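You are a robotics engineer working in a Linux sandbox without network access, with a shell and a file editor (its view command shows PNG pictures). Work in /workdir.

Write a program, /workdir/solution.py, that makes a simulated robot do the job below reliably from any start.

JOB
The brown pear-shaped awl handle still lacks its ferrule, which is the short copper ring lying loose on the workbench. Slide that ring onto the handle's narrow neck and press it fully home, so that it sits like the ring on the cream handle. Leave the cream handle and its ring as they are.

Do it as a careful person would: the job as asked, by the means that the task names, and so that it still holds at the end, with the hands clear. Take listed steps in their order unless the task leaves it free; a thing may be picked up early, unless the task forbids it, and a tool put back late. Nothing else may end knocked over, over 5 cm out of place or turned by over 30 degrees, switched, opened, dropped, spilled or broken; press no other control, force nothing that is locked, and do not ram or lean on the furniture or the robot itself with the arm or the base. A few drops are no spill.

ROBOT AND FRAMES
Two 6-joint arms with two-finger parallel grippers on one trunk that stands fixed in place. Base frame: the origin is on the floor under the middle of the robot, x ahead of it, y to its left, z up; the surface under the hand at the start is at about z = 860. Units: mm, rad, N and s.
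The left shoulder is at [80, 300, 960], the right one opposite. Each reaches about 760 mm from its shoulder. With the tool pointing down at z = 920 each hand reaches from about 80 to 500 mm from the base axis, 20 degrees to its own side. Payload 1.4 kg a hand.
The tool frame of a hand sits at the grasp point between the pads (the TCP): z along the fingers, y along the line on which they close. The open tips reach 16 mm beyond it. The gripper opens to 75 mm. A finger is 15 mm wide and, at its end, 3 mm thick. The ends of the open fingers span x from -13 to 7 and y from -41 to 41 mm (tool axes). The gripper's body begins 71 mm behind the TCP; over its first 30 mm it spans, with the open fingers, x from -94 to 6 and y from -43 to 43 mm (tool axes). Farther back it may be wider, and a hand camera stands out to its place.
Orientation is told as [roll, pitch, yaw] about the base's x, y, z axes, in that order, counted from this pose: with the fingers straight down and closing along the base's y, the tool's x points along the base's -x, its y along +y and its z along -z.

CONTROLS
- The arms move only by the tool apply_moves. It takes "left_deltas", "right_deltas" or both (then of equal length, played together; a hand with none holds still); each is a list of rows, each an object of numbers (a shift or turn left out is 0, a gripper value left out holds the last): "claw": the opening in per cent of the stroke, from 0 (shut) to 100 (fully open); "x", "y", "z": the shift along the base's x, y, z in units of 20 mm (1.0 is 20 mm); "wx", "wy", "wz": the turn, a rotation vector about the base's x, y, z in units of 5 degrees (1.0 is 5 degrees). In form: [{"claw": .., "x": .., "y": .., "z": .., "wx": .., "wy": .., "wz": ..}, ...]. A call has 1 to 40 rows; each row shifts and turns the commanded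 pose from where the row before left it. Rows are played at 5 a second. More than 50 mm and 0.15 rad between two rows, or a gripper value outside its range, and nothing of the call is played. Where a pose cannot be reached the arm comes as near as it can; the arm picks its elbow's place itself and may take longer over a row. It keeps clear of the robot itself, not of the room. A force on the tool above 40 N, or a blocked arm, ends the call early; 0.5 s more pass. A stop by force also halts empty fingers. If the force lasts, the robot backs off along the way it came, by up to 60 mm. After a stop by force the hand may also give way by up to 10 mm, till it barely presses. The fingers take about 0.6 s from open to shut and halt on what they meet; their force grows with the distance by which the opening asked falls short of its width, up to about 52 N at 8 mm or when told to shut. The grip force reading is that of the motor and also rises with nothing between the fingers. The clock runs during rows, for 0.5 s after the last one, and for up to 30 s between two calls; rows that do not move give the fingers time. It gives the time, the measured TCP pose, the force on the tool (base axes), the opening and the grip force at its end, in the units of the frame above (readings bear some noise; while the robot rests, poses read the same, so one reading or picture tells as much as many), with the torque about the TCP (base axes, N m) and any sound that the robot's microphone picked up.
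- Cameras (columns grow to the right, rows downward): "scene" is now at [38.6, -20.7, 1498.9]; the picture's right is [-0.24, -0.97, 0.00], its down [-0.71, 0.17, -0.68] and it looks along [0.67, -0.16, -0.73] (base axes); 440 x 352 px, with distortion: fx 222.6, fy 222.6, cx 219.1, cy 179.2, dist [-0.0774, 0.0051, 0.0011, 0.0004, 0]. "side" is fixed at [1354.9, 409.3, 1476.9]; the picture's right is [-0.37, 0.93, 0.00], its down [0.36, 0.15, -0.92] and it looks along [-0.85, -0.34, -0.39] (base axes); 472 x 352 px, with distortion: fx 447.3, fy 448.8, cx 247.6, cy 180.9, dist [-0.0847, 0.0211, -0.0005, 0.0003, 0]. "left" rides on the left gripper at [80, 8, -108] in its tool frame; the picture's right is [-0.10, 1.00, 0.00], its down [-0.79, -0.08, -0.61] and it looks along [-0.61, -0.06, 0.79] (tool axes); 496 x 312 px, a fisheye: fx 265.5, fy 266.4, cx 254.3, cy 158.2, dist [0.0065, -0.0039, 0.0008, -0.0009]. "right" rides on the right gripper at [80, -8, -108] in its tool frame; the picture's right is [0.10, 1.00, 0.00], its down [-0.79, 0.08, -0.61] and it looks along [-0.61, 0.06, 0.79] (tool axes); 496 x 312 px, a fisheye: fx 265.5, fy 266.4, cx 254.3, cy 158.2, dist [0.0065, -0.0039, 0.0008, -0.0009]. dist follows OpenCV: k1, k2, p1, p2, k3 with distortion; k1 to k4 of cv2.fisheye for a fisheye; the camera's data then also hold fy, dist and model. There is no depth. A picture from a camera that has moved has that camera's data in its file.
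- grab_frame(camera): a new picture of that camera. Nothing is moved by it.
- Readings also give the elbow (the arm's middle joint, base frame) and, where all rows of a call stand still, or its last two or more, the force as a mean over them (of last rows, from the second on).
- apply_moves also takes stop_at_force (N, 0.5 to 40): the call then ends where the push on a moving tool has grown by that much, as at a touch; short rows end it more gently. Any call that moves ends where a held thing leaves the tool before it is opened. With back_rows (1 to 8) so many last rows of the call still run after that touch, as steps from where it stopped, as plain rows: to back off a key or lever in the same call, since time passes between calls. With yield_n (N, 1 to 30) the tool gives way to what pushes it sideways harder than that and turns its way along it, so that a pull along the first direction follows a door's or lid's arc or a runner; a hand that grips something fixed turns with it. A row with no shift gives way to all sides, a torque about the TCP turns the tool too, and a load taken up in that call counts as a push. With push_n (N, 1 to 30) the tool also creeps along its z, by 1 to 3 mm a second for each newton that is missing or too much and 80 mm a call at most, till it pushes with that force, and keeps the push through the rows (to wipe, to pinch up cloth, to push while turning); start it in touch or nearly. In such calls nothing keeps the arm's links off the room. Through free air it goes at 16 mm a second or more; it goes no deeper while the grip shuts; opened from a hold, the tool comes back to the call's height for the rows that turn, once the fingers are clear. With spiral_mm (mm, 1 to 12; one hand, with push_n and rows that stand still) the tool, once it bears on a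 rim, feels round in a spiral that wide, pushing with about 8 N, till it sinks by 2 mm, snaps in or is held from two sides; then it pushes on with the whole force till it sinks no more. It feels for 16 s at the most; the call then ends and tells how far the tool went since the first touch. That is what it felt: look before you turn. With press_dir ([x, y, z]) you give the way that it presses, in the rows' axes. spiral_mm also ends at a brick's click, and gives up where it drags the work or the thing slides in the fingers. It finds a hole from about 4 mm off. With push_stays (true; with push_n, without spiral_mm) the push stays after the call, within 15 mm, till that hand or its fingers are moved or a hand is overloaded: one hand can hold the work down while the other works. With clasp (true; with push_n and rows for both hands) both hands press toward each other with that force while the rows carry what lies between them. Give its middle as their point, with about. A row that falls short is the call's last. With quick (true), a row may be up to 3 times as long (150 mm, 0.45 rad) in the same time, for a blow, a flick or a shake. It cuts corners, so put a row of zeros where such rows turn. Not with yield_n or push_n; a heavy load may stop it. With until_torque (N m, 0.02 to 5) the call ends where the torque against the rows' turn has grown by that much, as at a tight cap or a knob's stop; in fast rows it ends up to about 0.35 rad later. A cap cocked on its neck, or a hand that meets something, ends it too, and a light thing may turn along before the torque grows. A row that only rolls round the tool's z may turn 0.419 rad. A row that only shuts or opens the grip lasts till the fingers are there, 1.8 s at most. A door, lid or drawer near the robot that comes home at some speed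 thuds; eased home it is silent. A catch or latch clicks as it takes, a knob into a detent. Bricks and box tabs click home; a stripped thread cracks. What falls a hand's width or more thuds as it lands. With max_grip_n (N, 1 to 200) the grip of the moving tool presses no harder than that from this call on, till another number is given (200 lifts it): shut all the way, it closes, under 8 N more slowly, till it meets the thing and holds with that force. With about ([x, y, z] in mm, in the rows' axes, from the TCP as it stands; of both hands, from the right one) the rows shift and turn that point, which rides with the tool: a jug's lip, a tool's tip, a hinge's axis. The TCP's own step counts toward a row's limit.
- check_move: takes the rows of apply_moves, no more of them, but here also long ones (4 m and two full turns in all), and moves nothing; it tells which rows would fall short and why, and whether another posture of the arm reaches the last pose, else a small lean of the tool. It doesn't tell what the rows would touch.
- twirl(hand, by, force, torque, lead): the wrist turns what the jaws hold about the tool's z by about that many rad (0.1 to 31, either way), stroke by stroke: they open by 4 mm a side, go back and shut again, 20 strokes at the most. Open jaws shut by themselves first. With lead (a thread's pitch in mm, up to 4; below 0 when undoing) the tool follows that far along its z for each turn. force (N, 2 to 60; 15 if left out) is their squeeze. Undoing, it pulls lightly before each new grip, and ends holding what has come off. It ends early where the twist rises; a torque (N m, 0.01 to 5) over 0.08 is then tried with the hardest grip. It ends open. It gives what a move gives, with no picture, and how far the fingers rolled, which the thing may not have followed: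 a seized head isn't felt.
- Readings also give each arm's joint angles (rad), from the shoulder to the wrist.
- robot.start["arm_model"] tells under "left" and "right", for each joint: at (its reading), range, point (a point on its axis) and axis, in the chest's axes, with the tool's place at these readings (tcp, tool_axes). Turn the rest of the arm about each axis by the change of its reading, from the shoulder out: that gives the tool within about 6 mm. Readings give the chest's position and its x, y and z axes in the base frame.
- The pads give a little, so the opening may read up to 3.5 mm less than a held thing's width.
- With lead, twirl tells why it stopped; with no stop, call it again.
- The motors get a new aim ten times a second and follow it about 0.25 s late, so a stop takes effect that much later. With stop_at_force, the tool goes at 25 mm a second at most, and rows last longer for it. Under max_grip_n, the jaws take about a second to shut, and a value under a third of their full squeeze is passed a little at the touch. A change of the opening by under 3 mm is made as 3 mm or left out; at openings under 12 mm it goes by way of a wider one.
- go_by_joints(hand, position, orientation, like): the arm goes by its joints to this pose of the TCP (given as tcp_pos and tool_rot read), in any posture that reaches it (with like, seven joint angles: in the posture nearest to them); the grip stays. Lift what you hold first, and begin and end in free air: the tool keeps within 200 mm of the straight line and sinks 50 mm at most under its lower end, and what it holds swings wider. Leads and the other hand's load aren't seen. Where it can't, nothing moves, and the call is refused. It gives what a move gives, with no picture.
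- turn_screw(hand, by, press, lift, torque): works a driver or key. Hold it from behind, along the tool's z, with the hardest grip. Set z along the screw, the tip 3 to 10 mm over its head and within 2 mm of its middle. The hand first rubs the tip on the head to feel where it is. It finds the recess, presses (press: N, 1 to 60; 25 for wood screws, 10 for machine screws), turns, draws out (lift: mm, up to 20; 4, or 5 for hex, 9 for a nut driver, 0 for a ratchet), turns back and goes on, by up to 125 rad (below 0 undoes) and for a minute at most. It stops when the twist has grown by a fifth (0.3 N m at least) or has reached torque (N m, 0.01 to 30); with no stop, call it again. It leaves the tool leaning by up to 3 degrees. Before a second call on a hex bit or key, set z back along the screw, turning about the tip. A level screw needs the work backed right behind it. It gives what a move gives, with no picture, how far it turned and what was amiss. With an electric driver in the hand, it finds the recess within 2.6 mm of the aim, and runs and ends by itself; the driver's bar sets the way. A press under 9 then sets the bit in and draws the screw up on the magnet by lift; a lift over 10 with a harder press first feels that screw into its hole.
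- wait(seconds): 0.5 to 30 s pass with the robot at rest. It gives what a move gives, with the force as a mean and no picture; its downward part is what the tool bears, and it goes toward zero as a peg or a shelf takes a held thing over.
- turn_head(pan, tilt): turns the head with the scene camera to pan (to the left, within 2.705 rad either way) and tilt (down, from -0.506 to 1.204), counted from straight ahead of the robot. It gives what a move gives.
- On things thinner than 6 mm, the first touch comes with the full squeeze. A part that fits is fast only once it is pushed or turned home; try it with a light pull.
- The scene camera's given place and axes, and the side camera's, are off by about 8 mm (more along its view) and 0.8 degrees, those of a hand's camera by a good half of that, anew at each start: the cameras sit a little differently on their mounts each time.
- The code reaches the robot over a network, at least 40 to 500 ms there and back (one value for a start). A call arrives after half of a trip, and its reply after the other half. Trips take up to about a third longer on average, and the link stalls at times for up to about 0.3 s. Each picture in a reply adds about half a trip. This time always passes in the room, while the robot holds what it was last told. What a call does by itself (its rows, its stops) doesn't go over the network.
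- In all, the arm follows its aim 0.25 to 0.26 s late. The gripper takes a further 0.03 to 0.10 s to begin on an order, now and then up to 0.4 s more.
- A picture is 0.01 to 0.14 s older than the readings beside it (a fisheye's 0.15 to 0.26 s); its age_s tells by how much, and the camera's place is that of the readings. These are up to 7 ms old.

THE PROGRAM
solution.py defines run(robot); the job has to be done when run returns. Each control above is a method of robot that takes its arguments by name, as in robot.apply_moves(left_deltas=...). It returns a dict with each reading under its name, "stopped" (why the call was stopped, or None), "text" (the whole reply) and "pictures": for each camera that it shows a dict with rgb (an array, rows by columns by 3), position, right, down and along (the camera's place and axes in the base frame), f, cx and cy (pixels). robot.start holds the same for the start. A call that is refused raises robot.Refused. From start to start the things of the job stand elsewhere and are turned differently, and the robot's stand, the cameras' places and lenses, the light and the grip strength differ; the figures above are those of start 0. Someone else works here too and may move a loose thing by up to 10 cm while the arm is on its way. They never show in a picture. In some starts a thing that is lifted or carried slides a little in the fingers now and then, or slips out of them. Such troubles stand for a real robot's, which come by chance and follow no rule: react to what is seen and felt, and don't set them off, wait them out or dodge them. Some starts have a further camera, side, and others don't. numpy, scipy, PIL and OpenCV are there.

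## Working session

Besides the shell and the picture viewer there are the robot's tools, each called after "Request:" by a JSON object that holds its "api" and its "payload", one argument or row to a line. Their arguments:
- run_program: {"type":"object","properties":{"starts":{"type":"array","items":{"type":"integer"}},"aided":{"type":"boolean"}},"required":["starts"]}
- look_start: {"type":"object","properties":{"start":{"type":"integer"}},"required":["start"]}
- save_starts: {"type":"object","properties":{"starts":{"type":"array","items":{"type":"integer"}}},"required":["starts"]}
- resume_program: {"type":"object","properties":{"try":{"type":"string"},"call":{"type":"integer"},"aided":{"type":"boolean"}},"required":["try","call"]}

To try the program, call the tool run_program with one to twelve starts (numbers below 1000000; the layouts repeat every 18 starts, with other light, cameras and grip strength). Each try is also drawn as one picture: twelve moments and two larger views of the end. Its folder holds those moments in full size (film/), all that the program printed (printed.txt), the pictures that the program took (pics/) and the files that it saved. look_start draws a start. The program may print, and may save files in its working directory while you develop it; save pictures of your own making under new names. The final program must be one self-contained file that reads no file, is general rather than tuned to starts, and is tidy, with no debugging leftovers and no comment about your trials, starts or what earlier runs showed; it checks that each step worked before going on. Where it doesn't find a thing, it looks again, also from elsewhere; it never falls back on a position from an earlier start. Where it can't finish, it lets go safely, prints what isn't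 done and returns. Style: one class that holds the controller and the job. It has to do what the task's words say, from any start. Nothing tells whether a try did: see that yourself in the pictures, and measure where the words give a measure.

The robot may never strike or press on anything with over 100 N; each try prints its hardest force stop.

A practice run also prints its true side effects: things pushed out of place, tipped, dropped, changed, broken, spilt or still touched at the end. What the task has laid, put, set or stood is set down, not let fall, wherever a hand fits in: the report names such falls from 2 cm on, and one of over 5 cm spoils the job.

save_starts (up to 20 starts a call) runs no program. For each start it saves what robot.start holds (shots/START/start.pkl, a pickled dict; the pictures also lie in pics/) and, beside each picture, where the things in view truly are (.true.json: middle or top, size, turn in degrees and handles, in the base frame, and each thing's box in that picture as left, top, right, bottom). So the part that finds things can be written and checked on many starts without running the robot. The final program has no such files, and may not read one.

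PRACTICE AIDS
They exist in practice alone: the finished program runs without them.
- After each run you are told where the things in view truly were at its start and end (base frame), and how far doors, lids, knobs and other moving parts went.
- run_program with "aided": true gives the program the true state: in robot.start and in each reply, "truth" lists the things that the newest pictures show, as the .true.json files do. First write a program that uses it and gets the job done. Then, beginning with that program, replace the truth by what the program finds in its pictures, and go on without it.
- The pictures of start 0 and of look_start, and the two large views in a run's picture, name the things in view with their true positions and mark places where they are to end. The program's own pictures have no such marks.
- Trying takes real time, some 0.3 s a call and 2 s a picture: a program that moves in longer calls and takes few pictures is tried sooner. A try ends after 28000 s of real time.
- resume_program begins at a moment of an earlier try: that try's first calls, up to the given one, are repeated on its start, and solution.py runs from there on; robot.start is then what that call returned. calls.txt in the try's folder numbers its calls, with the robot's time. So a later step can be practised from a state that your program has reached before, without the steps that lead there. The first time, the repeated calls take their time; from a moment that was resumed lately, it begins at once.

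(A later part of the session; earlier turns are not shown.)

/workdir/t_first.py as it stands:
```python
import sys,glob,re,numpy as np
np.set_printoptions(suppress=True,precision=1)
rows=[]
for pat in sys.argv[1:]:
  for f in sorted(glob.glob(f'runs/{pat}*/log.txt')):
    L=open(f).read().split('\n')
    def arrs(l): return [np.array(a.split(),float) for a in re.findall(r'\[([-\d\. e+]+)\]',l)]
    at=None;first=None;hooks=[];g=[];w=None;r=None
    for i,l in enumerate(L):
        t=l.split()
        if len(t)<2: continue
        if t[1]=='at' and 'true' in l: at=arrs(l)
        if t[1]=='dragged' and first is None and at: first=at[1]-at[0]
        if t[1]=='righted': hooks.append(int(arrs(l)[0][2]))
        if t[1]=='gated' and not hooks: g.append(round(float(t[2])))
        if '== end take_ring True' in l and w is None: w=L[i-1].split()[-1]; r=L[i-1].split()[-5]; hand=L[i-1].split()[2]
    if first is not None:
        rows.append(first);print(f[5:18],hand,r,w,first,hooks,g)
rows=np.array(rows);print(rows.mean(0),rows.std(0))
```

Request:
{"api": "run_program", "payload": {
  "starts": [301,319,314,310,311,309],
  "aided": true
}}

```text
start 301: the program ran to its end; ended at 374 s after 235 calls; force stops 0; side effects: none; picture: runs/041_start301/film.png
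truly, at the start (base frame, mm): walnut awl handle middle [675.0, -44.0, 900.0], turned 58.0 degrees; caliper slider middle [505.0, -351.0, 864.0], slid to -0.0 (shut 0.0, open 120.0); sliding caliper middle [554.0, -314.0, 863.0], turned 45.0 degrees; half-inch copper pipe middle [580.0, -361.0, 868.0], turned -134.0 degrees; steel awl shaft middle [636.0, -381.0, 862.0], turned -45.0 degrees; copper ferrule middle [552.0, -57.0, 867.0], turned -135.0 degrees; pencil middle [686.0, -233.0, 864.0], turned -50.0 degrees; steel awl shaft middle [672.0, -417.0, 862.0], turned 140.0 degrees; paint brush middle [583.0, -548.0, 868.0], turned -45.0 degrees; cherry blank middle [742.0, -184.0, 880.0], turned -48.0 degrees; wooden mallet middle [781.0, -477.0, 890.0], turned -135.0 degrees; maple blank middle [792.0, -127.0, 880.0], turned -43.0 degrees
truly, at the end (base frame, mm): walnut awl handle middle [676.0, -39.0, 900.0], turned 46.0 degrees; caliper slider middle [505.0, -351.0, 864.0], slid to -0.0 (shut 0.0, open 120.0); sliding caliper middle [554.0, -314.0, 863.0], turned 45.0 degrees; half-inch copper pipe middle [580.0, -361.0, 868.0], turned -134.0 degrees; steel awl shaft middle [636.0, -381.0, 862.0], turned -45.0 degrees; pencil middle [686.0, -233.0, 864.0], turned -50.0 degrees; steel awl shaft middle [672.0, -417.0, 862.0], turned 140.0 degrees; copper ferrule middle [676.0, -39.0, 933.0], turned -154.0 degrees; cherry blank middle [742.0, -184.0, 880.0], turned -48.0 degrees; paint brush middle [583.0, -548.0, 868.0], turned -45.0 degrees; wooden mallet middle [781.0, -477.0, 890.0], turned -135.0 degrees; copper ferrule middle [849.0, -297.0, 933.0], turned -135.0 degrees; maple blank middle [792.0, -127.0, 880.0], turned -43.0 degrees; maple awl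 handle middle [849.0, -297.0, 900.0], turned -135.0 degrees
truly, parts that move: caliper slider slides from 0 (shut) to 120 (open) mm: -0 at the start, -0 to -0 on the way, -0 at the end
The ring is pressed home.
the ring was not picked up F-12 F2 G 8/4:-9 r1.8 L2.3,-0.4 r2.2 L4.4,0.0 r1.7 L2.6,-0.5 r2.3 L2.8,-0.2 r1.8 L2.2,-0.4 STOP(press_home@187) r1.0 G G

start 319: the program ran to its end; ended at 201 s after 146 calls; force stops 0; side effects: none; picture: runs/041_start319/film.png
truly, at the start (base frame, mm): walnut awl handle middle [675.0, -44.0, 900.0], turned 58.0 degrees; caliper slider middle [505.0, -351.0, 864.0], slid to -0.0 (shut 0.0, open 120.0); sliding caliper middle [554.0, -314.0, 863.0], turned 45.0 degrees; half-inch copper pipe middle [580.0, -361.0, 868.0], turned -134.0 degrees; copper ferrule middle [552.0, -57.0, 867.0], turned -135.0 degrees; pencil middle [686.0, -233.0, 864.0], turned -50.0 degrees; steel awl shaft middle [672.0, -417.0, 862.0], turned 140.0 degrees; paint brush middle [583.0, -548.0, 868.0], turned -45.0 degrees; cherry blank middle [742.0, -184.0, 880.0], turned -48.0 degrees; wooden mallet middle [781.0, -477.0, 890.0], turned -135.0 degrees; maple blank middle [792.0, -127.0, 880.0], turned -43.0 degrees
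truly, at the end (base frame, mm): walnut awl handle middle [678.0, -41.0, 900.0], turned 56.0 degrees; caliper slider middle [505.0, -351.0, 864.0], slid to -0.0 (shut 0.0, open 120.0); sliding caliper middle [554.0, -314.0, 863.0], turned 45.0 degrees; half-inch copper pipe middle [580.0, -361.0, 868.0], turned -134.0 degrees; steel awl shaft middle [636.0, -381.0, 862.0], turned -45.0 degrees; pencil middle [686.0, -233.0, 864.0], turned -50.0 degrees; steel awl shaft middle [672.0, -417.0, 862.0], turned 140.0 degrees; copper ferrule middle [678.0, -41.0, 933.0], turned -148.0 degrees; cherry blank middle [742.0, -184.0, 880.0], turned -48.0 degrees; paint brush middle [583.0, -548.0, 868.0], turned -45.0 degrees; wooden mallet middle [781.0, -477.0, 890.0], turned -135.0 degrees; copper ferrule middle [849.0, -297.0, 933.0], turned -135.0 degrees; maple blank middle [792.0, -127.0, 880.0], turned -43.0 degrees; maple awl handle middle [849.0, -297.0, 900.0], turned -135.0 degrees
truly, parts that move: caliper slider slides from 0 (shut) to 120 (open) mm: -0 at the start, -0 to -0 on the way, -0 at the end
The ring is pressed home.
F-10 F-1 G 8/4:-12 r1.7 L1.0,-0.2 r0.5 G

start 314: the program ran to its end; ended at 385 s after 292 calls; force stops 0; side effects: none; picture: runs/041_start314/film.png
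truly, at the start (base frame, mm): walnut awl handle middle [675.0, -12.0, 900.0], turned 101.0 degrees; caliper slider middle [505.0, -351.0, 864.0], slid to -0.0 (shut 0.0, open 120.0); sliding caliper middle [554.0, -314.0, 863.0], turned 45.0 degrees; half-inch copper pipe middle [580.0, -361.0, 868.0], turned -134.0 degrees; copper ferrule middle [552.0, -57.0, 867.0], turned -135.0 degrees; pencil middle [686.0, -233.0, 864.0], turned -50.0 degrees; steel awl shaft middle [672.0, -417.0, 862.0], turned 140.0 degrees; paint brush middle [583.0, -548.0, 868.0], turned -45.0 degrees; cherry blank middle [742.0, -184.0, 880.0], turned -48.0 degrees; wooden mallet middle [781.0, -477.0, 890.0], turned -135.0 degrees; maple blank middle [792.0, -127.0, 880.0], turned -43.0 degrees
truly, at the end (base frame, mm): walnut awl handle middle [679.0, -5.0, 900.0], turned 97.0 degrees; caliper slider middle [505.0, -351.0, 864.0], slid to -0.0 (shut 0.0, open 120.0); sliding caliper middle [554.0, -314.0, 863.0], turned 45.0 degrees; half-inch copper pipe middle [580.0, -361.0, 868.0], turned -134.0 degrees; steel awl shaft middle [636.0, -381.0, 862.0], turned -45.0 degrees; pencil middle [686.0, -233.0, 864.0], turned -50.0 degrees; steel awl shaft middle [672.0, -417.0, 862.0], turned 140.0 degrees; cherry blank middle [742.0, -184.0, 880.0], turned -48.0 degrees; paint brush middle [583.0, -548.0, 868.0], turned -45.0 degrees; copper ferrule middle [679.0, -5.0, 933.0], turned -154.0 degrees; wooden mallet middle [781.0, -477.0, 890.0], turned -135.0 degrees; copper ferrule middle [849.0, -297.0, 933.0], turned -135.0 degrees; maple blank middle [792.0, -127.0, 880.0], turned -43.0 degrees; maple awl handle middle [849.0, -297.0, 900.0], turned -135.0 degrees
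truly, parts that move: caliper slider slides from 0 (shut) to 120 (open) mm: -0 at the start, -0 to -0 on the way, -0 at the end
The ring is pressed home.
F-23 F2 G the ring slipped from the fingers F-2 8/4:0 9/6:-11 r1.5 L2.2,0.2 r1.6 L2.6,-0.1 r1.7 L2.3,-0.2 r0.5 G

start 310: the program ran to its end; ended at 266 s after 158 calls; force stops 0; side effects: none; picture: runs/041_start310/film.png
truly, at the start (base frame, mm): walnut awl handle middle [548.0, 126.0, 900.0], turned -52.0 degrees; copper ferrule middle [480.0, -100.0, 867.0], turned -90.0 degrees; sliding caliper middle [664.0, -280.0, 863.0], turned 90.0 degrees; caliper slider middle [656.0, -341.0, 864.0], slid to -0.0 (shut 0.0, open 120.0); speed dial middle [632.0, 494.0, 967.0], turned to 0.0 degrees (shut 0.0, open 270.0); half-inch copper pipe middle [715.0, -295.0, 868.0], turned -89.0 degrees; pencil middle [700.0, -130.0, 864.0], turned -5.0 degrees; lathe switch middle [637.0, 542.0, 965.0], turned to -16.0 degrees (shut -16.0, open 16.0); steel awl shaft middle [769.0, -270.0, 862.0], turned 0.0 degrees; spindle gouge middle [811.0, 237.0, 877.0], turned -1.0 degrees; cherry blank middle [705.0, -55.0, 880.0], turned -3.0 degrees; maple blank middle [700.0, 20.0, 880.0], turned 2.0 degrees; roughing gouge middle [811.0, 305.0, 877.0], turned 2.0 degrees; parting tool middle [811.0, 169.0, 877.0], turned 1.0 degrees; steel awl shaft middle [820.0, -270.0, 862.0], turned -175.0 degrees
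truly, at the end (base frame, mm): walnut awl handle middle [551.0, 123.0, 900.0], turned -48.0 degrees; copper ferrule middle [551.0, 123.0, 933.0], turned -66.0 degrees; sliding caliper middle [664.0, -280.0, 863.0], turned 90.0 degrees; speed dial middle [632.0, 494.0, 967.0], turned to 0.0 degrees (shut 0.0, open 270.0); caliper slider middle [656.0, -341.0, 864.0], slid to -0.0 (shut 0.0, open 120.0); lathe switch middle [637.0, 542.0, 965.0], turned to -16.0 degrees (shut -16.0, open 16.0); half-inch copper pipe middle [715.0, -295.0, 868.0], turned -89.0 degrees; pencil middle [700.0, -130.0, 864.0], turned -5.0 degrees; spindle gouge middle [811.0, 237.0, 877.0], turned -1.0 degrees; steel awl shaft middle [769.0, -270.0, 862.0], turned 0.0 degrees; cherry blank middle [705.0, -55.0, 880.0], turned -3.0 degrees; maple blank middle [700.0, 20.0, 880.0], turned 2.0 degrees; parting tool middle [811.0, 169.0, 877.0], turned 1.0 degrees; roughing gouge middle [811.0, 305.0, 877.0], turned 2.0 degrees; steel awl shaft middle [820.0, -270.0, 862.0], turned -175.0 degrees; tailstock screw handwheel middle [749.0, 610.0, 1129.0], turned to -0.0 degrees (shut 0.0, open 360.0)
truly, parts that move: caliper slider slides from 0 (shut) to 120 (open) mm: -0 at the start, -0 to -0 on the way, -0 at the end; speed dial turns from 0 (shut) to 270 (open) degrees: 0 at the start, 0 to 0 on the way, 0 at the end; lathe switch turns from -16 (shut) to 16 (open) degrees: -16 at the start, -16 to -16 on the way, -16 at the end; tailstock screw handwheel turns from 0 (shut) to 360 (open) degrees: -0 at the start, -0 to -0 on the way, -0 at the end
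The ring is pressed home.
F-1 G 8/4:-9 r1.4 L-4.1,-0.1 r1.8 L3.1,-0.2 r1.2 L1.7,0.2 r0.5 G

start 311: the program ran to its end; ended at 200 s after 134 calls; force stops 0; side effects: none; picture: runs/041_start311/film.png
truly, at the start (base frame, mm): walnut awl handle middle [635.0, 175.0, 900.0], turned 60.0 degrees; caliper slider middle [505.0, -280.0, 864.0], slid to -0.0 (shut 0.0, open 120.0); sliding caliper middle [554.0, -243.0, 863.0], turned 45.0 degrees; half-inch copper pipe middle [580.0, -290.0, 868.0], turned -134.0 degrees; steel awl shaft middle [636.0, -311.0, 862.0], turned -45.0 degrees; paint brush middle [583.0, -477.0, 868.0], turned -45.0 degrees; steel awl shaft middle [672.0, -346.0, 862.0], turned 140.0 degrees; pencil middle [686.0, -163.0, 864.0], turned -50.0 degrees; copper ferrule middle [552.0, 14.0, 867.0], turned -135.0 degrees; wooden mallet middle [781.0, -407.0, 890.0], turned -135.0 degrees; cherry blank middle [742.0, -113.0, 880.0], turned -48.0 degrees
truly, at the end (base frame, mm): walnut awl handle middle [639.0, 175.0, 900.0], turned 63.0 degrees; caliper slider middle [505.0, -280.0, 864.0], slid to -0.0 (shut 0.0, open 120.0); sliding caliper middle [554.0, -243.0, 863.0], turned 45.0 degrees; half-inch copper pipe middle [580.0, -290.0, 868.0], turned -134.0 degrees; copper ferrule middle [639.0, 175.0, 933.0], turned -112.0 degrees; steel awl shaft middle [636.0, -311.0, 862.0], turned -45.0 degrees; steel awl shaft middle [672.0, -346.0, 862.0], turned 140.0 degrees; paint brush middle [583.0, -477.0, 868.0], turned -45.0 degrees; pencil middle [686.0, -163.0, 864.0], turned -50.0 degrees; wooden mallet middle [781.0, -407.0, 890.0], turned -135.0 degrees; cherry blank middle [742.0, -113.0, 880.0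], turned -48.0 degrees; copper ferrule middle [849.0, -226.0, 933.0], turned -135.0 degrees; maple awl handle middle [849.0, -226.0, 900.0], turned -135.0 degrees; maple blank middle [792.0, -57.0, 880.0], turned -43.0 degrees
truly, parts that move: caliper slider slides from 0 (shut) to 120 (open) mm: -0 at the start, -0 to -0 on the way, -0 at the end
The ring is pressed home.
F-0 G 8/4:-10 r1.2 L0.4,-0.6 r0.3 G

start 309: the program ran to its end; ended at 232 s after 176 calls; force stops 0; side effects: none; picture: runs/041_start309/film.png
truly, at the start (base frame, mm): walnut awl handle middle [514.0, 151.0, 900.0], turned -40.0 degrees; copper ferrule middle [630.0, -50.0, 867.0], turned -90.0 degrees; caliper slider middle [806.0, -291.0, 864.0], slid to -0.0 (shut 0.0, open 120.0); sliding caliper middle [814.0, -230.0, 863.0], turned 90.0 degrees
truly, at the end (base frame, mm): walnut awl handle middle [519.0, 145.0, 900.0], turned -39.0 degrees; copper ferrule middle [519.0, 145.0, 933.0], turned -65.0 degrees; sliding caliper middle [814.0, -230.0, 863.0], turned 90.0 degrees; caliper slider middle [806.0, -291.0, 864.0], slid to -0.0 (shut 0.0, open 120.0); speed dial middle [782.0, 544.0, 967.0], turned to 0.0 degrees (shut 0.0, open 270.0)
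truly, parts that move: caliper slider slides from 0 (shut) to 120 (open) mm: -0 at the start, -0 to -0 on the way, -0 at the end; speed dial turns from 0 (shut) to 270 (open) degrees: 0 at the start, 0 to 0 on the way, 0 at the end
The ring is pressed home.
F-0 G 8/4:-12 r1.5 L1.2,0.2 r0.5 G G G
```

```bash
cd /workdir && python3 t_first.py 040 041; for s in 301 310; do echo == $s; sed -n '/== press_home/,/== end press_home/p' runs/041_start$s/log.txt | grep -v " handle \| rim " | cut -c1-110 | head -48; done
```

```text
040_start102/ right 426 15.0 [0.8 1.4 0.4] [-10] []
040_start126/ right 487 14.8 [ 1.2  0.6 -0.1] [-10] []
040_start300/ right 427 14.9 [-1.9  0.9  0.8] [-11] []
040_start301/ left 605 14.6 [ 4.6 -1.2  0.3] [0, 1, 1, 0, -10] []
041_start301/ left 603 14.9 [ 0.6 -0.8  1.4] [-9] []
041_start309/ right 613 15.1 [-1.5 -1.   1. ] [-12] []
041_start310/ right 462 15.2 [-0.8  0.3 -1.6] [-9] []
041_start311/ right 580 15.2 [ 1.8  0.5 -2.6] [-10] []
041_start314/ left 598 15.0 [-1.6 -0.3  0.9] [0, -11] []
041_start319/ left 601 15.2 [ 1.7 -0.5 -0.1] [-12] []
[ 0.5 -0.   0. ] [1.9 0.8 1.2]
== 301
119 == press_home
120    mv left [5.  1.5 8. ] err [ 1.3  1.3 -1.4] [0.  0.2 0.2] r 511 z 1005 w 31.7
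122    mv left [ 13.6  -0.8 -18.8] err [ 1.7 -1.1  2.2] [ 0.1 -0.4 -0.3] r 526 z 984 w 11.8
123 recess 1.83 true [  0.   0. -13.] [488.  -8. 900.] 0 0
124    mv left [ -0.4   0.5 -14.5] err [-0.  -0.2  0. ] [ 0.1 -0.1  0.1] r 527 z 972 w 11.8
125 over [-1.1 -0.8  8.6] true [  0.   0. -13.] [488.  -8. 900.] 0 0
126    mv left [ 1.1  0.9 -4.6] err [ 1.  -0.6  0.9] [-0.1 -0.1 -0.1] r 528 z 968 w 11.8
127 over [ 1.9 -1.2  6.2] true [  0.   0. -13.] [488.  -8. 900.] 0 0
128    mv left [-1.8  1.2 -2.2] err [ 0.5  0.3 -0.7] [0.2 0.  0.2] r 528 z 966 w 11.8
129 over [-2.2  0.1  3.1] true [  0.   0. -13.] [488.  -8. 900.] 0 0
130    mv left [ 2.2 -0.   0.9] err [-0.5 -0.5  0.4] [ 0.  -0.1 -0. ] r 530 z 967 w 11.8
131 over [ 1.6 -0.2  4.6] true [  0.   0. -13.] [488.  -8. 900.] 0 0
132    mv left [-1.6  0.2 -0.6] err [ 1.1 -0.6 -0.6] [ 0.   0.  -0.1] r 528 z 966 w 11.8
133 over [-1.2 -0.4  3.4] true [  0.   0. -13.] [488.  -8. 900.] 0 0
134    mv left [ 1.2  0.1 -4.9] err [ 1.3 -0.7  3. ]  r 530 z 961 w 11.8
135 press 3 [ 0.3 -0.2 -1.5]
136 landed [ 2.3 -0.4] 1 2
137 press 0 [ 1.9 -0.4  0.5]
138    mv left [-1.9  0.1 11.5] err [-0.6  0.3 -3.1] [ 0.   0.2 -0.1] r 532 z 976 w 11.8
139    mv left [-0.7  0.6  9.6] err [ 0.4  0.1 -1.5] [ 0.2 -0.1  0.2] r 530 z 982 w 11.8
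140 recess 2.16 true [  0.   0. -13.] [488.  -8. 900.] 0 0
141    mv left [-1.6 -0.7 -9.4] err [ 0.1  0.7 -1. ] [ 0.2  0.2 -0.1] r 529 z 971 w 11.8
142 over [-1.9  0.7  7.9] true [  0.   0. -13.] [488.  -8. 900.] 0 0
143    mv left [ 1.9 -0.5 -3.9] err [-1.1  0.2 -0.3] [ 0.2  0.3 -0.1] r 531 z 966 w 11.8
144 over [0.6 0.2 3.7] true [  0.   0. -13.] [488.  -8. 900.] 0 0
145    mv left [-0.7  0.1 -5.2] err [2.5 0.1 3.5]  r 529 z 961 w 11.8
146 press 3 [ 0.7  0.1 -1.8]
147 landed [4.4 0. ] 1 3
148 press 0 [-0.2  0.2 -1. ]
149    mv left [ 0.2 -0.5 13. ] err [ 0.1 -0.8 -2.1] [-0.  -0.1 -0.2] r 532 z 976 w 11.8
150    mv left [-2.7  0.3  8.1] err [ 0.1  1.8 -1.1] [ 0.1  0.  -0.1] r 529 z 982 w 11.8
151 recess 1.71 true [  0.   0. -13.] [488.  -8. 900.] 0 0
152    mv left [ 0.7 -0.2 -9.6] err [-0.7 -0.5 -0.5] [0.1 0.2 0.1] r 530 z 972 w 11.8
153 over [-1.5  0.3  8.5] true [  0.   0. -13.] [488.  -8. 900.] 0 0
154    mv left [ 1.4 -0.2 -4.5] err [ 1.1 -1.3  1.6] [-0.1 -0.3 -0.3] r 531 z 967 w 11.8
155 over [ 2.5 -0.6  5.6] true [  0.   0. -13.] [488.  -8. 900.] 0 0
156    mv left [-2.5  0.5 -1.6] err [ 0.1  0.5 -1.1] [-0.1 -0.1 -0. ] r 530 z 967 w 11.8
157 over [-0.6 -0.6  2.9] true [  0.   0. -13.] [488.  -8. 900.] 0 0
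158    mv left [ 0.6  0.1 -4.4] err [ 3.8 -0.5  2.7]  r 530 z 961 w 11.8
159 press 3 [-1.3  0.1 -1.6]
160 landed [ 2.6 -0.5] 1 3
161 press 0 [-0.8 -0.3 -0.4]
162    mv left [ 0.8  0.  12.4] err [ 0.4  0.  -0.9] [-0.1  0.1 -0.1] r 534 z 976 w 11.8
163    mv left [-4.1  0.8  7.8] err [ 1.8 -0.1 -0.1] [ 0.2  0.  -0. ] r 531 z 983 w 11.8
164 recess 2.34 true [  0.8   0.6 -13. ] [488.  -8. 900.] 0 0
165    mv left [ -2.8  -0.4 -11.2] err [ 0.7 -0.1 -1.5] [-0.1 -0.2 -0.1] r 530 z 972 w 11.8
166 over [0.8 0.  7.7] true [  0.8   0.6 -13. ] [488.  -8. 900.] 0 0
167    mv left [-0.7  0.  -3.7] err [ 0.8 -0.5  1. ] [ 0.  -0.3 -0.1] r 529 z 966 w 11.8
== 310
82 == press_home
83    mv right [ 8.2 -0.5  8.5] err [-0.6  0.3 -0.9] [ 0.2  0.2 -0.4] r 458 z 991 w 31.8
85    mv right [ 12.4  -0.3 -20.9] err [-0.1  0.8 -1.2] [ 0. -0. -0.] r 471 z 970 w 10.7
86 recess 1.35 true [ -0.9   0.4 -13. ] [ 486. -110.  900.] 0 0
87    mv right [-7.2 -0.2 -4.3] err [ 1.6 -0.4 -1.2] [ 0.1  0.3 -0.3] r 464 z 964 w 10.7
88 over [2.4 0.2 7.1] true [ -0.9   0.4 -13. ] [ 486. -110.  900.] 0 0
89    mv right [-2.7 -0.2 -2.9] err [ 0.9  0.  -0.6] [-0.1 -0.  -0.2] r 463 z 960 w 10.7
90 over [ 2.  -0.2  2.7] true [ -0.9   0.4 -13. ] [ 486. -110.  900.] 0 0
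91    mv right [-1.9  0.2  1.5] err [-0.1 -0.3 -0.8] [-0.1 -0.   0. ] r 462 z 961 w 10.7
92 over [ 0.7 -0.1  3.2] true [ -0.9   0.4 -13. ] [ 486. -110.  900.] 0 0
93    mv right [-1.1 -0.1 -4.6] err [ 0.4 -0.1  0. ]  r 461 z 956 w 10.7
94 press 3 [-3.1  0.1 -3.4]
95 landed [-4.1 -0.1] 0 3
96 press 0 [-1.6  0.8 -2.3]
97    mv right [ 2.7 -0.5 14.2] err [ 0.8 -0.1 -0.4] [ 0.1  0.1 -0.2] r 462 z 968 w 10.7
98    mv right [-0.5  0.5  9.8] err [0.  0.7 0.9] [ 0.  -0.4  0.1] r 462 z 977 w 10.7
99 recess 1.81 true [  0.   0. -13.] [ 486. -110.  900.] 0 0
100    mv right [  3.8  -0.  -17. ] err [-0.1 -0.  -0.2] [-0.  -0.1 -0. ] r 466 z 961 w 10.7
101 over [-1.5 -0.1  8.7] true [  0.   0. -13.] [ 486. -110.  900.] 0 0
102    mv right [ 1.1 -0.  -4.8] err [ 0.7 -0.4  1.3] [-0.  -0.1 -0. ] r 467 z 956 w 10.7
103 over [-0.1  0.   5.2] true [  0.   0. -13.] [ 486. -110.  900.] 0 0
104    mv right [-0.4 -0.1 -6.7] err [ 2.1 -0.2  3.3]  r 467 z 951 w 10.7
105 press 3 [-1.   0.1 -1.1]
106 landed [ 3.1 -0.2] 0 1
107 press 0 [-0.1 -0.1 -0.5]
108    mv right [ 1.1  0.4 12.5] err [ 0.8  0.2 -0.1] [-0.   0.1 -0.1] r 471 z 966 w 10.7
109    mv right [-2.1  0.1  6.3] err [ 0.4  0.3 -2.1] [-0.   0.3 -0.1] r 469 z 972 w 10.7
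110 recess 1.19 true [  0.   0. -13.] [ 486. -110.  900.] 0 0
111    mv right [-3.2  0.3 -7.8] err [ 0.9 -0.1 -1.3] [ 0.1 -0.1  0.1] r 466 z 962 w 10.7
112 over [ 0.7 -0.1  7.7] true [  0.   0. -13.] [ 486. -110.  900.] 0 0
113    mv right [-1.   0.1 -3.6] err [1.2 0.4 1.8] [ 0.1 -0.4 -0.2] r 466 z 957 w 10.7
114 over [1.2 0.3 5.8] true [  0.   0. -13.] [ 486. -110.  900.] 0 0
115    mv right [-1.7 -0.1 -7.1] err [ 0.3 -1.   2. ]  r 466 z 952 w 10.7
116 press 3 [-0.1 -0.6 -0.8]
117 landed [1.7 0.2] 0 0
118 press 8 [-0.5 -0.2 -1.8]
119 press 13 [-1.7 -1.  -2.8]
120 STOP None ['heard: snap'] {'heard': 'snap'}
120 press 26 [ -5.3  -0.9 -11.3]
121 press 13 [-1.8 -0.4 -3.6]
122 press 5 [ 0.   0.1 -2.4]
123 press 0 [ 0.6  0.8 -1.7]
124    mv right [ 0.5 -0.5 13.8] err [-0.1  0.4  0.4] [ 0.1  0.1 -0.2] r 467 z 966 w 10.7
125    mv right [0.8 0.5 7. ] err [-0.5  0.3  1. ] [-0.  -0.3 -0. ] r 468 z 973 w 10.7
126 recess 0.53 true [  0.   0. -14.] [ 486. -110.  900.] 0 0
126 == end press_home None t 207.7
```

```bash
cd /workdir && grep "== \|trouble\|gripped\|carried" runs/041_start314/log.txt | grep -v "search\|locate" | cut -c1-120 | head -50; echo; sed -n '/== return_handle/,$p' runs/041_start309/log.txt | grep "== \|gripped\|carried\|lowered" | cut -c1-120; awk '/== take_ring/{c++} c==1' runs/041_start301/log.txt | sed -n '/== take_ring/,/== end take_ring/p' | cut -c1-120 | head -30
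```

```text
12 == lay_ring_down
12 == end lay_ring_down None t 14.9
14 == fetch_ring
20 == take_ring
45 == end take_ring True t 58.2
45 == end fetch_ring None t 58.2
45 == fetch_handle
46 == take_handle
71 == end take_handle None t 88.6
76 == take_handle
95 == end take_handle None t 117.2
95 == lay_ring_down
102 == end lay_ring_down None t 130.0
106 == take_handle
131 == end take_handle None t 165.4
131 == lay_ring_down
131 == end lay_ring_down None t 165.4
134 == take_handle
143 gripped 19.4
143 == end take_handle (array([676. ,  -7.7, 862.3]), array([-0., -0.,  1.])) t 180.8
143 == carry_handle
145 carried -57.08 19.4 [677.7 -10.3 923.3] [675. -14. 902.] 1
147 carried -57.29 19.2 [629.3 -10.1 924.2] [627. -15. 904.] 1
149 carried -57.2 19.2 [579.3  -9.6 925.4] [577. -14. 905.] 1
151 carried -57.21 19.2 [530.5  -7.  928.5] [528. -11. 909.] 1
153 carried -57.22 19.2 [483.7  -7.4 930. ] [481. -11. 911.] 0
159 == end carry_handle True t 203.1
161 == end fetch_handle None t 208.2
161 == put_ring_on
161 == end put_ring_on the ring slipped from the fingers t 208.2
161 trouble the ring slipped from the fingers
161 == lay_ring_down
161 == end lay_ring_down None t 208.2
163 == fetch_ring
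166 == take_ring
192 == end take_ring True t 244.7
192 == end fetch_ring None t 244.7
192 == fetch_handle
192 == end fetch_handle None t 244.7
192 == put_ring_on
223 == end put_ring_on None t 287.8
223 == press_home
263 == end press_home None t 341.0
263 trouble None
263 == return_handle
263 == lay_ring_down
263 == end lay_ring_down None t 341.0
265 == take_handle
274 gripped 18.1
274 == end take_handle (array([486.9,  -4.5, 861.1]), array([0., 0., 1.])) t 357.6

113 == return_handle
113 == lay_ring_down
113 == end lay_ring_down None t 152.8
115 == take_handle
124 gripped 20.0
124 == end take_handle (array([552.9, -90. , 852.3]), array([ 0., -0.,  1.])) t 169.0
124 == carry_handle
126 carried -56.34 20.0 [556.5 -92.4 917.2] [551. -97. 907.] 1
128 carried -61.22 18.9 [547.7 -44.3 914.8] [544. -52. 901.] 3
129 lowered -1.3 4.4
133 == end carry_handle False t 180.3
133 == take_handle
142 gripped 19.2
142 == end take_handle (array([548.1, -45.1, 852.9]), array([ 0.1, -0.1,  1. ])) t 189.2
142 == carry_handle
144 carried -57.62 19.2 [553.7 -48.7 918.8] [548. -54. 908.] 1
146 carried -65.57 18.6 [546.7   0.3 918.3] [543.  -6. 900.] 1
147 lowered -1.3 6.8
151 == end carry_handle False t 200.5
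151 == take_handle
160 gripped 19.2
160 == end take_handle (array([545.2,   0.8, 852.2]), array([ 0.1, -0. ,  1. ])) t 209.7
160 == carry_handle
162 carried -56.25 19.2 [551.6  -2.8 913.5] [545.  -7. 904.] 1
164 carried -56.26 19.2 [541.8  47.2 915.8] [535.  43. 907.] 1
166 carried -56.27 19.2 [530.4 100.  915.6] [524.  96. 907.] 1
168 carried -56.44 19.2 [521.6 148.4 918.6] [516. 145. 911.] 0
169 lowered -11.1 -1.1
170 lowered -0.2 -1.3
174 == end carry_handle True t 228.6
174 == end return_handle None t 228.6
24 == take_ring
25    mv left [  96.1 -115.   -72.7] err [ 1.5 -2.  -0. ] [-0.2 -0.3 -0. ] r 511 z 1008 w 37.9
26 ring [557.6 -67.3 864.4] [ 0.8 -0.6] 0.97 0.79 true [552. -57. 867.] 0
26 size 21.69
26 miss [  94.6   -2.  -114.4]
27    mv left [ 59.1  -2.3 -74.5] err [-0.9 -0.8  1.1] [-0.1 -0.  -0. ] r 572 z 934 w 37.9
28 ring [562.6 -71.  860.4] [ 0.1 -2.4] 0.97 0.88 true [552. -57. 867.] 0
28 size 7.44
28 miss [ 41.2  -0.4 -45.8]
29    mv left [ 25.8   0.1 -29.9] err [ 2.6 -0.9  1.8] [ 0.1 -0.7 -0.1] r 597 z 905 w 37.9
30 ring [572.4 -79.6 857.4] [-3.5  1.9] 0.98 0.79 true [552. -57. 867.] 0
30 size 12.03
30 miss [ 23.7  -0.1 -22.3]
31    mv left [ 16.1   0.1 -13.5] err [-0.4  1.1 -0.5] [ 0.  -0.2  0.1] r 616 z 893 w 37.9
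32 ring [575.6 -80.3 858.1] [-4.2  2.2] 0.96 0.28 true [552. -57. 867.] 0
32 size 1.64
32 miss [10.3  0.2 -8.1]
33    mv left [10.6  0.4 -7.7] err [-0.2  0.2  0.9] [-0.1  0.  -0.1] r 626 z 885 w 37.9
34 ring [583.9 -81.3 857. ] [-4.5 -4.2] 0.95 0.1 true [552. -57. 867.] 0
34 ring [554.  -68.9 866.1] [2.5 4.2] 0.92 0.04 true [552. -57. 867.] 0
34 size 7.48
34 kept [578.4 -77.1 859.1] [-4.8 -3.4]
34 miss [ 0.6  3.2 -0. ]
35    mv left [ 0.  0. -9.] err [0.9 0.  6.2] [ 0.  -0.3  0. ] r 626 z 877 w 37.9
35 lowered -2.8 -2.8
36 ring [561.2 -55.6 860.4] [-0.4  8.5] 0.83 0.05 true [552. -57. 867.] 0
37    mv left [-70.   -0.8  71.4] err [-2.  -0.2 -2.7]  r 557 z 955 w 37.9
37 == end take_ring False t 57.8
```

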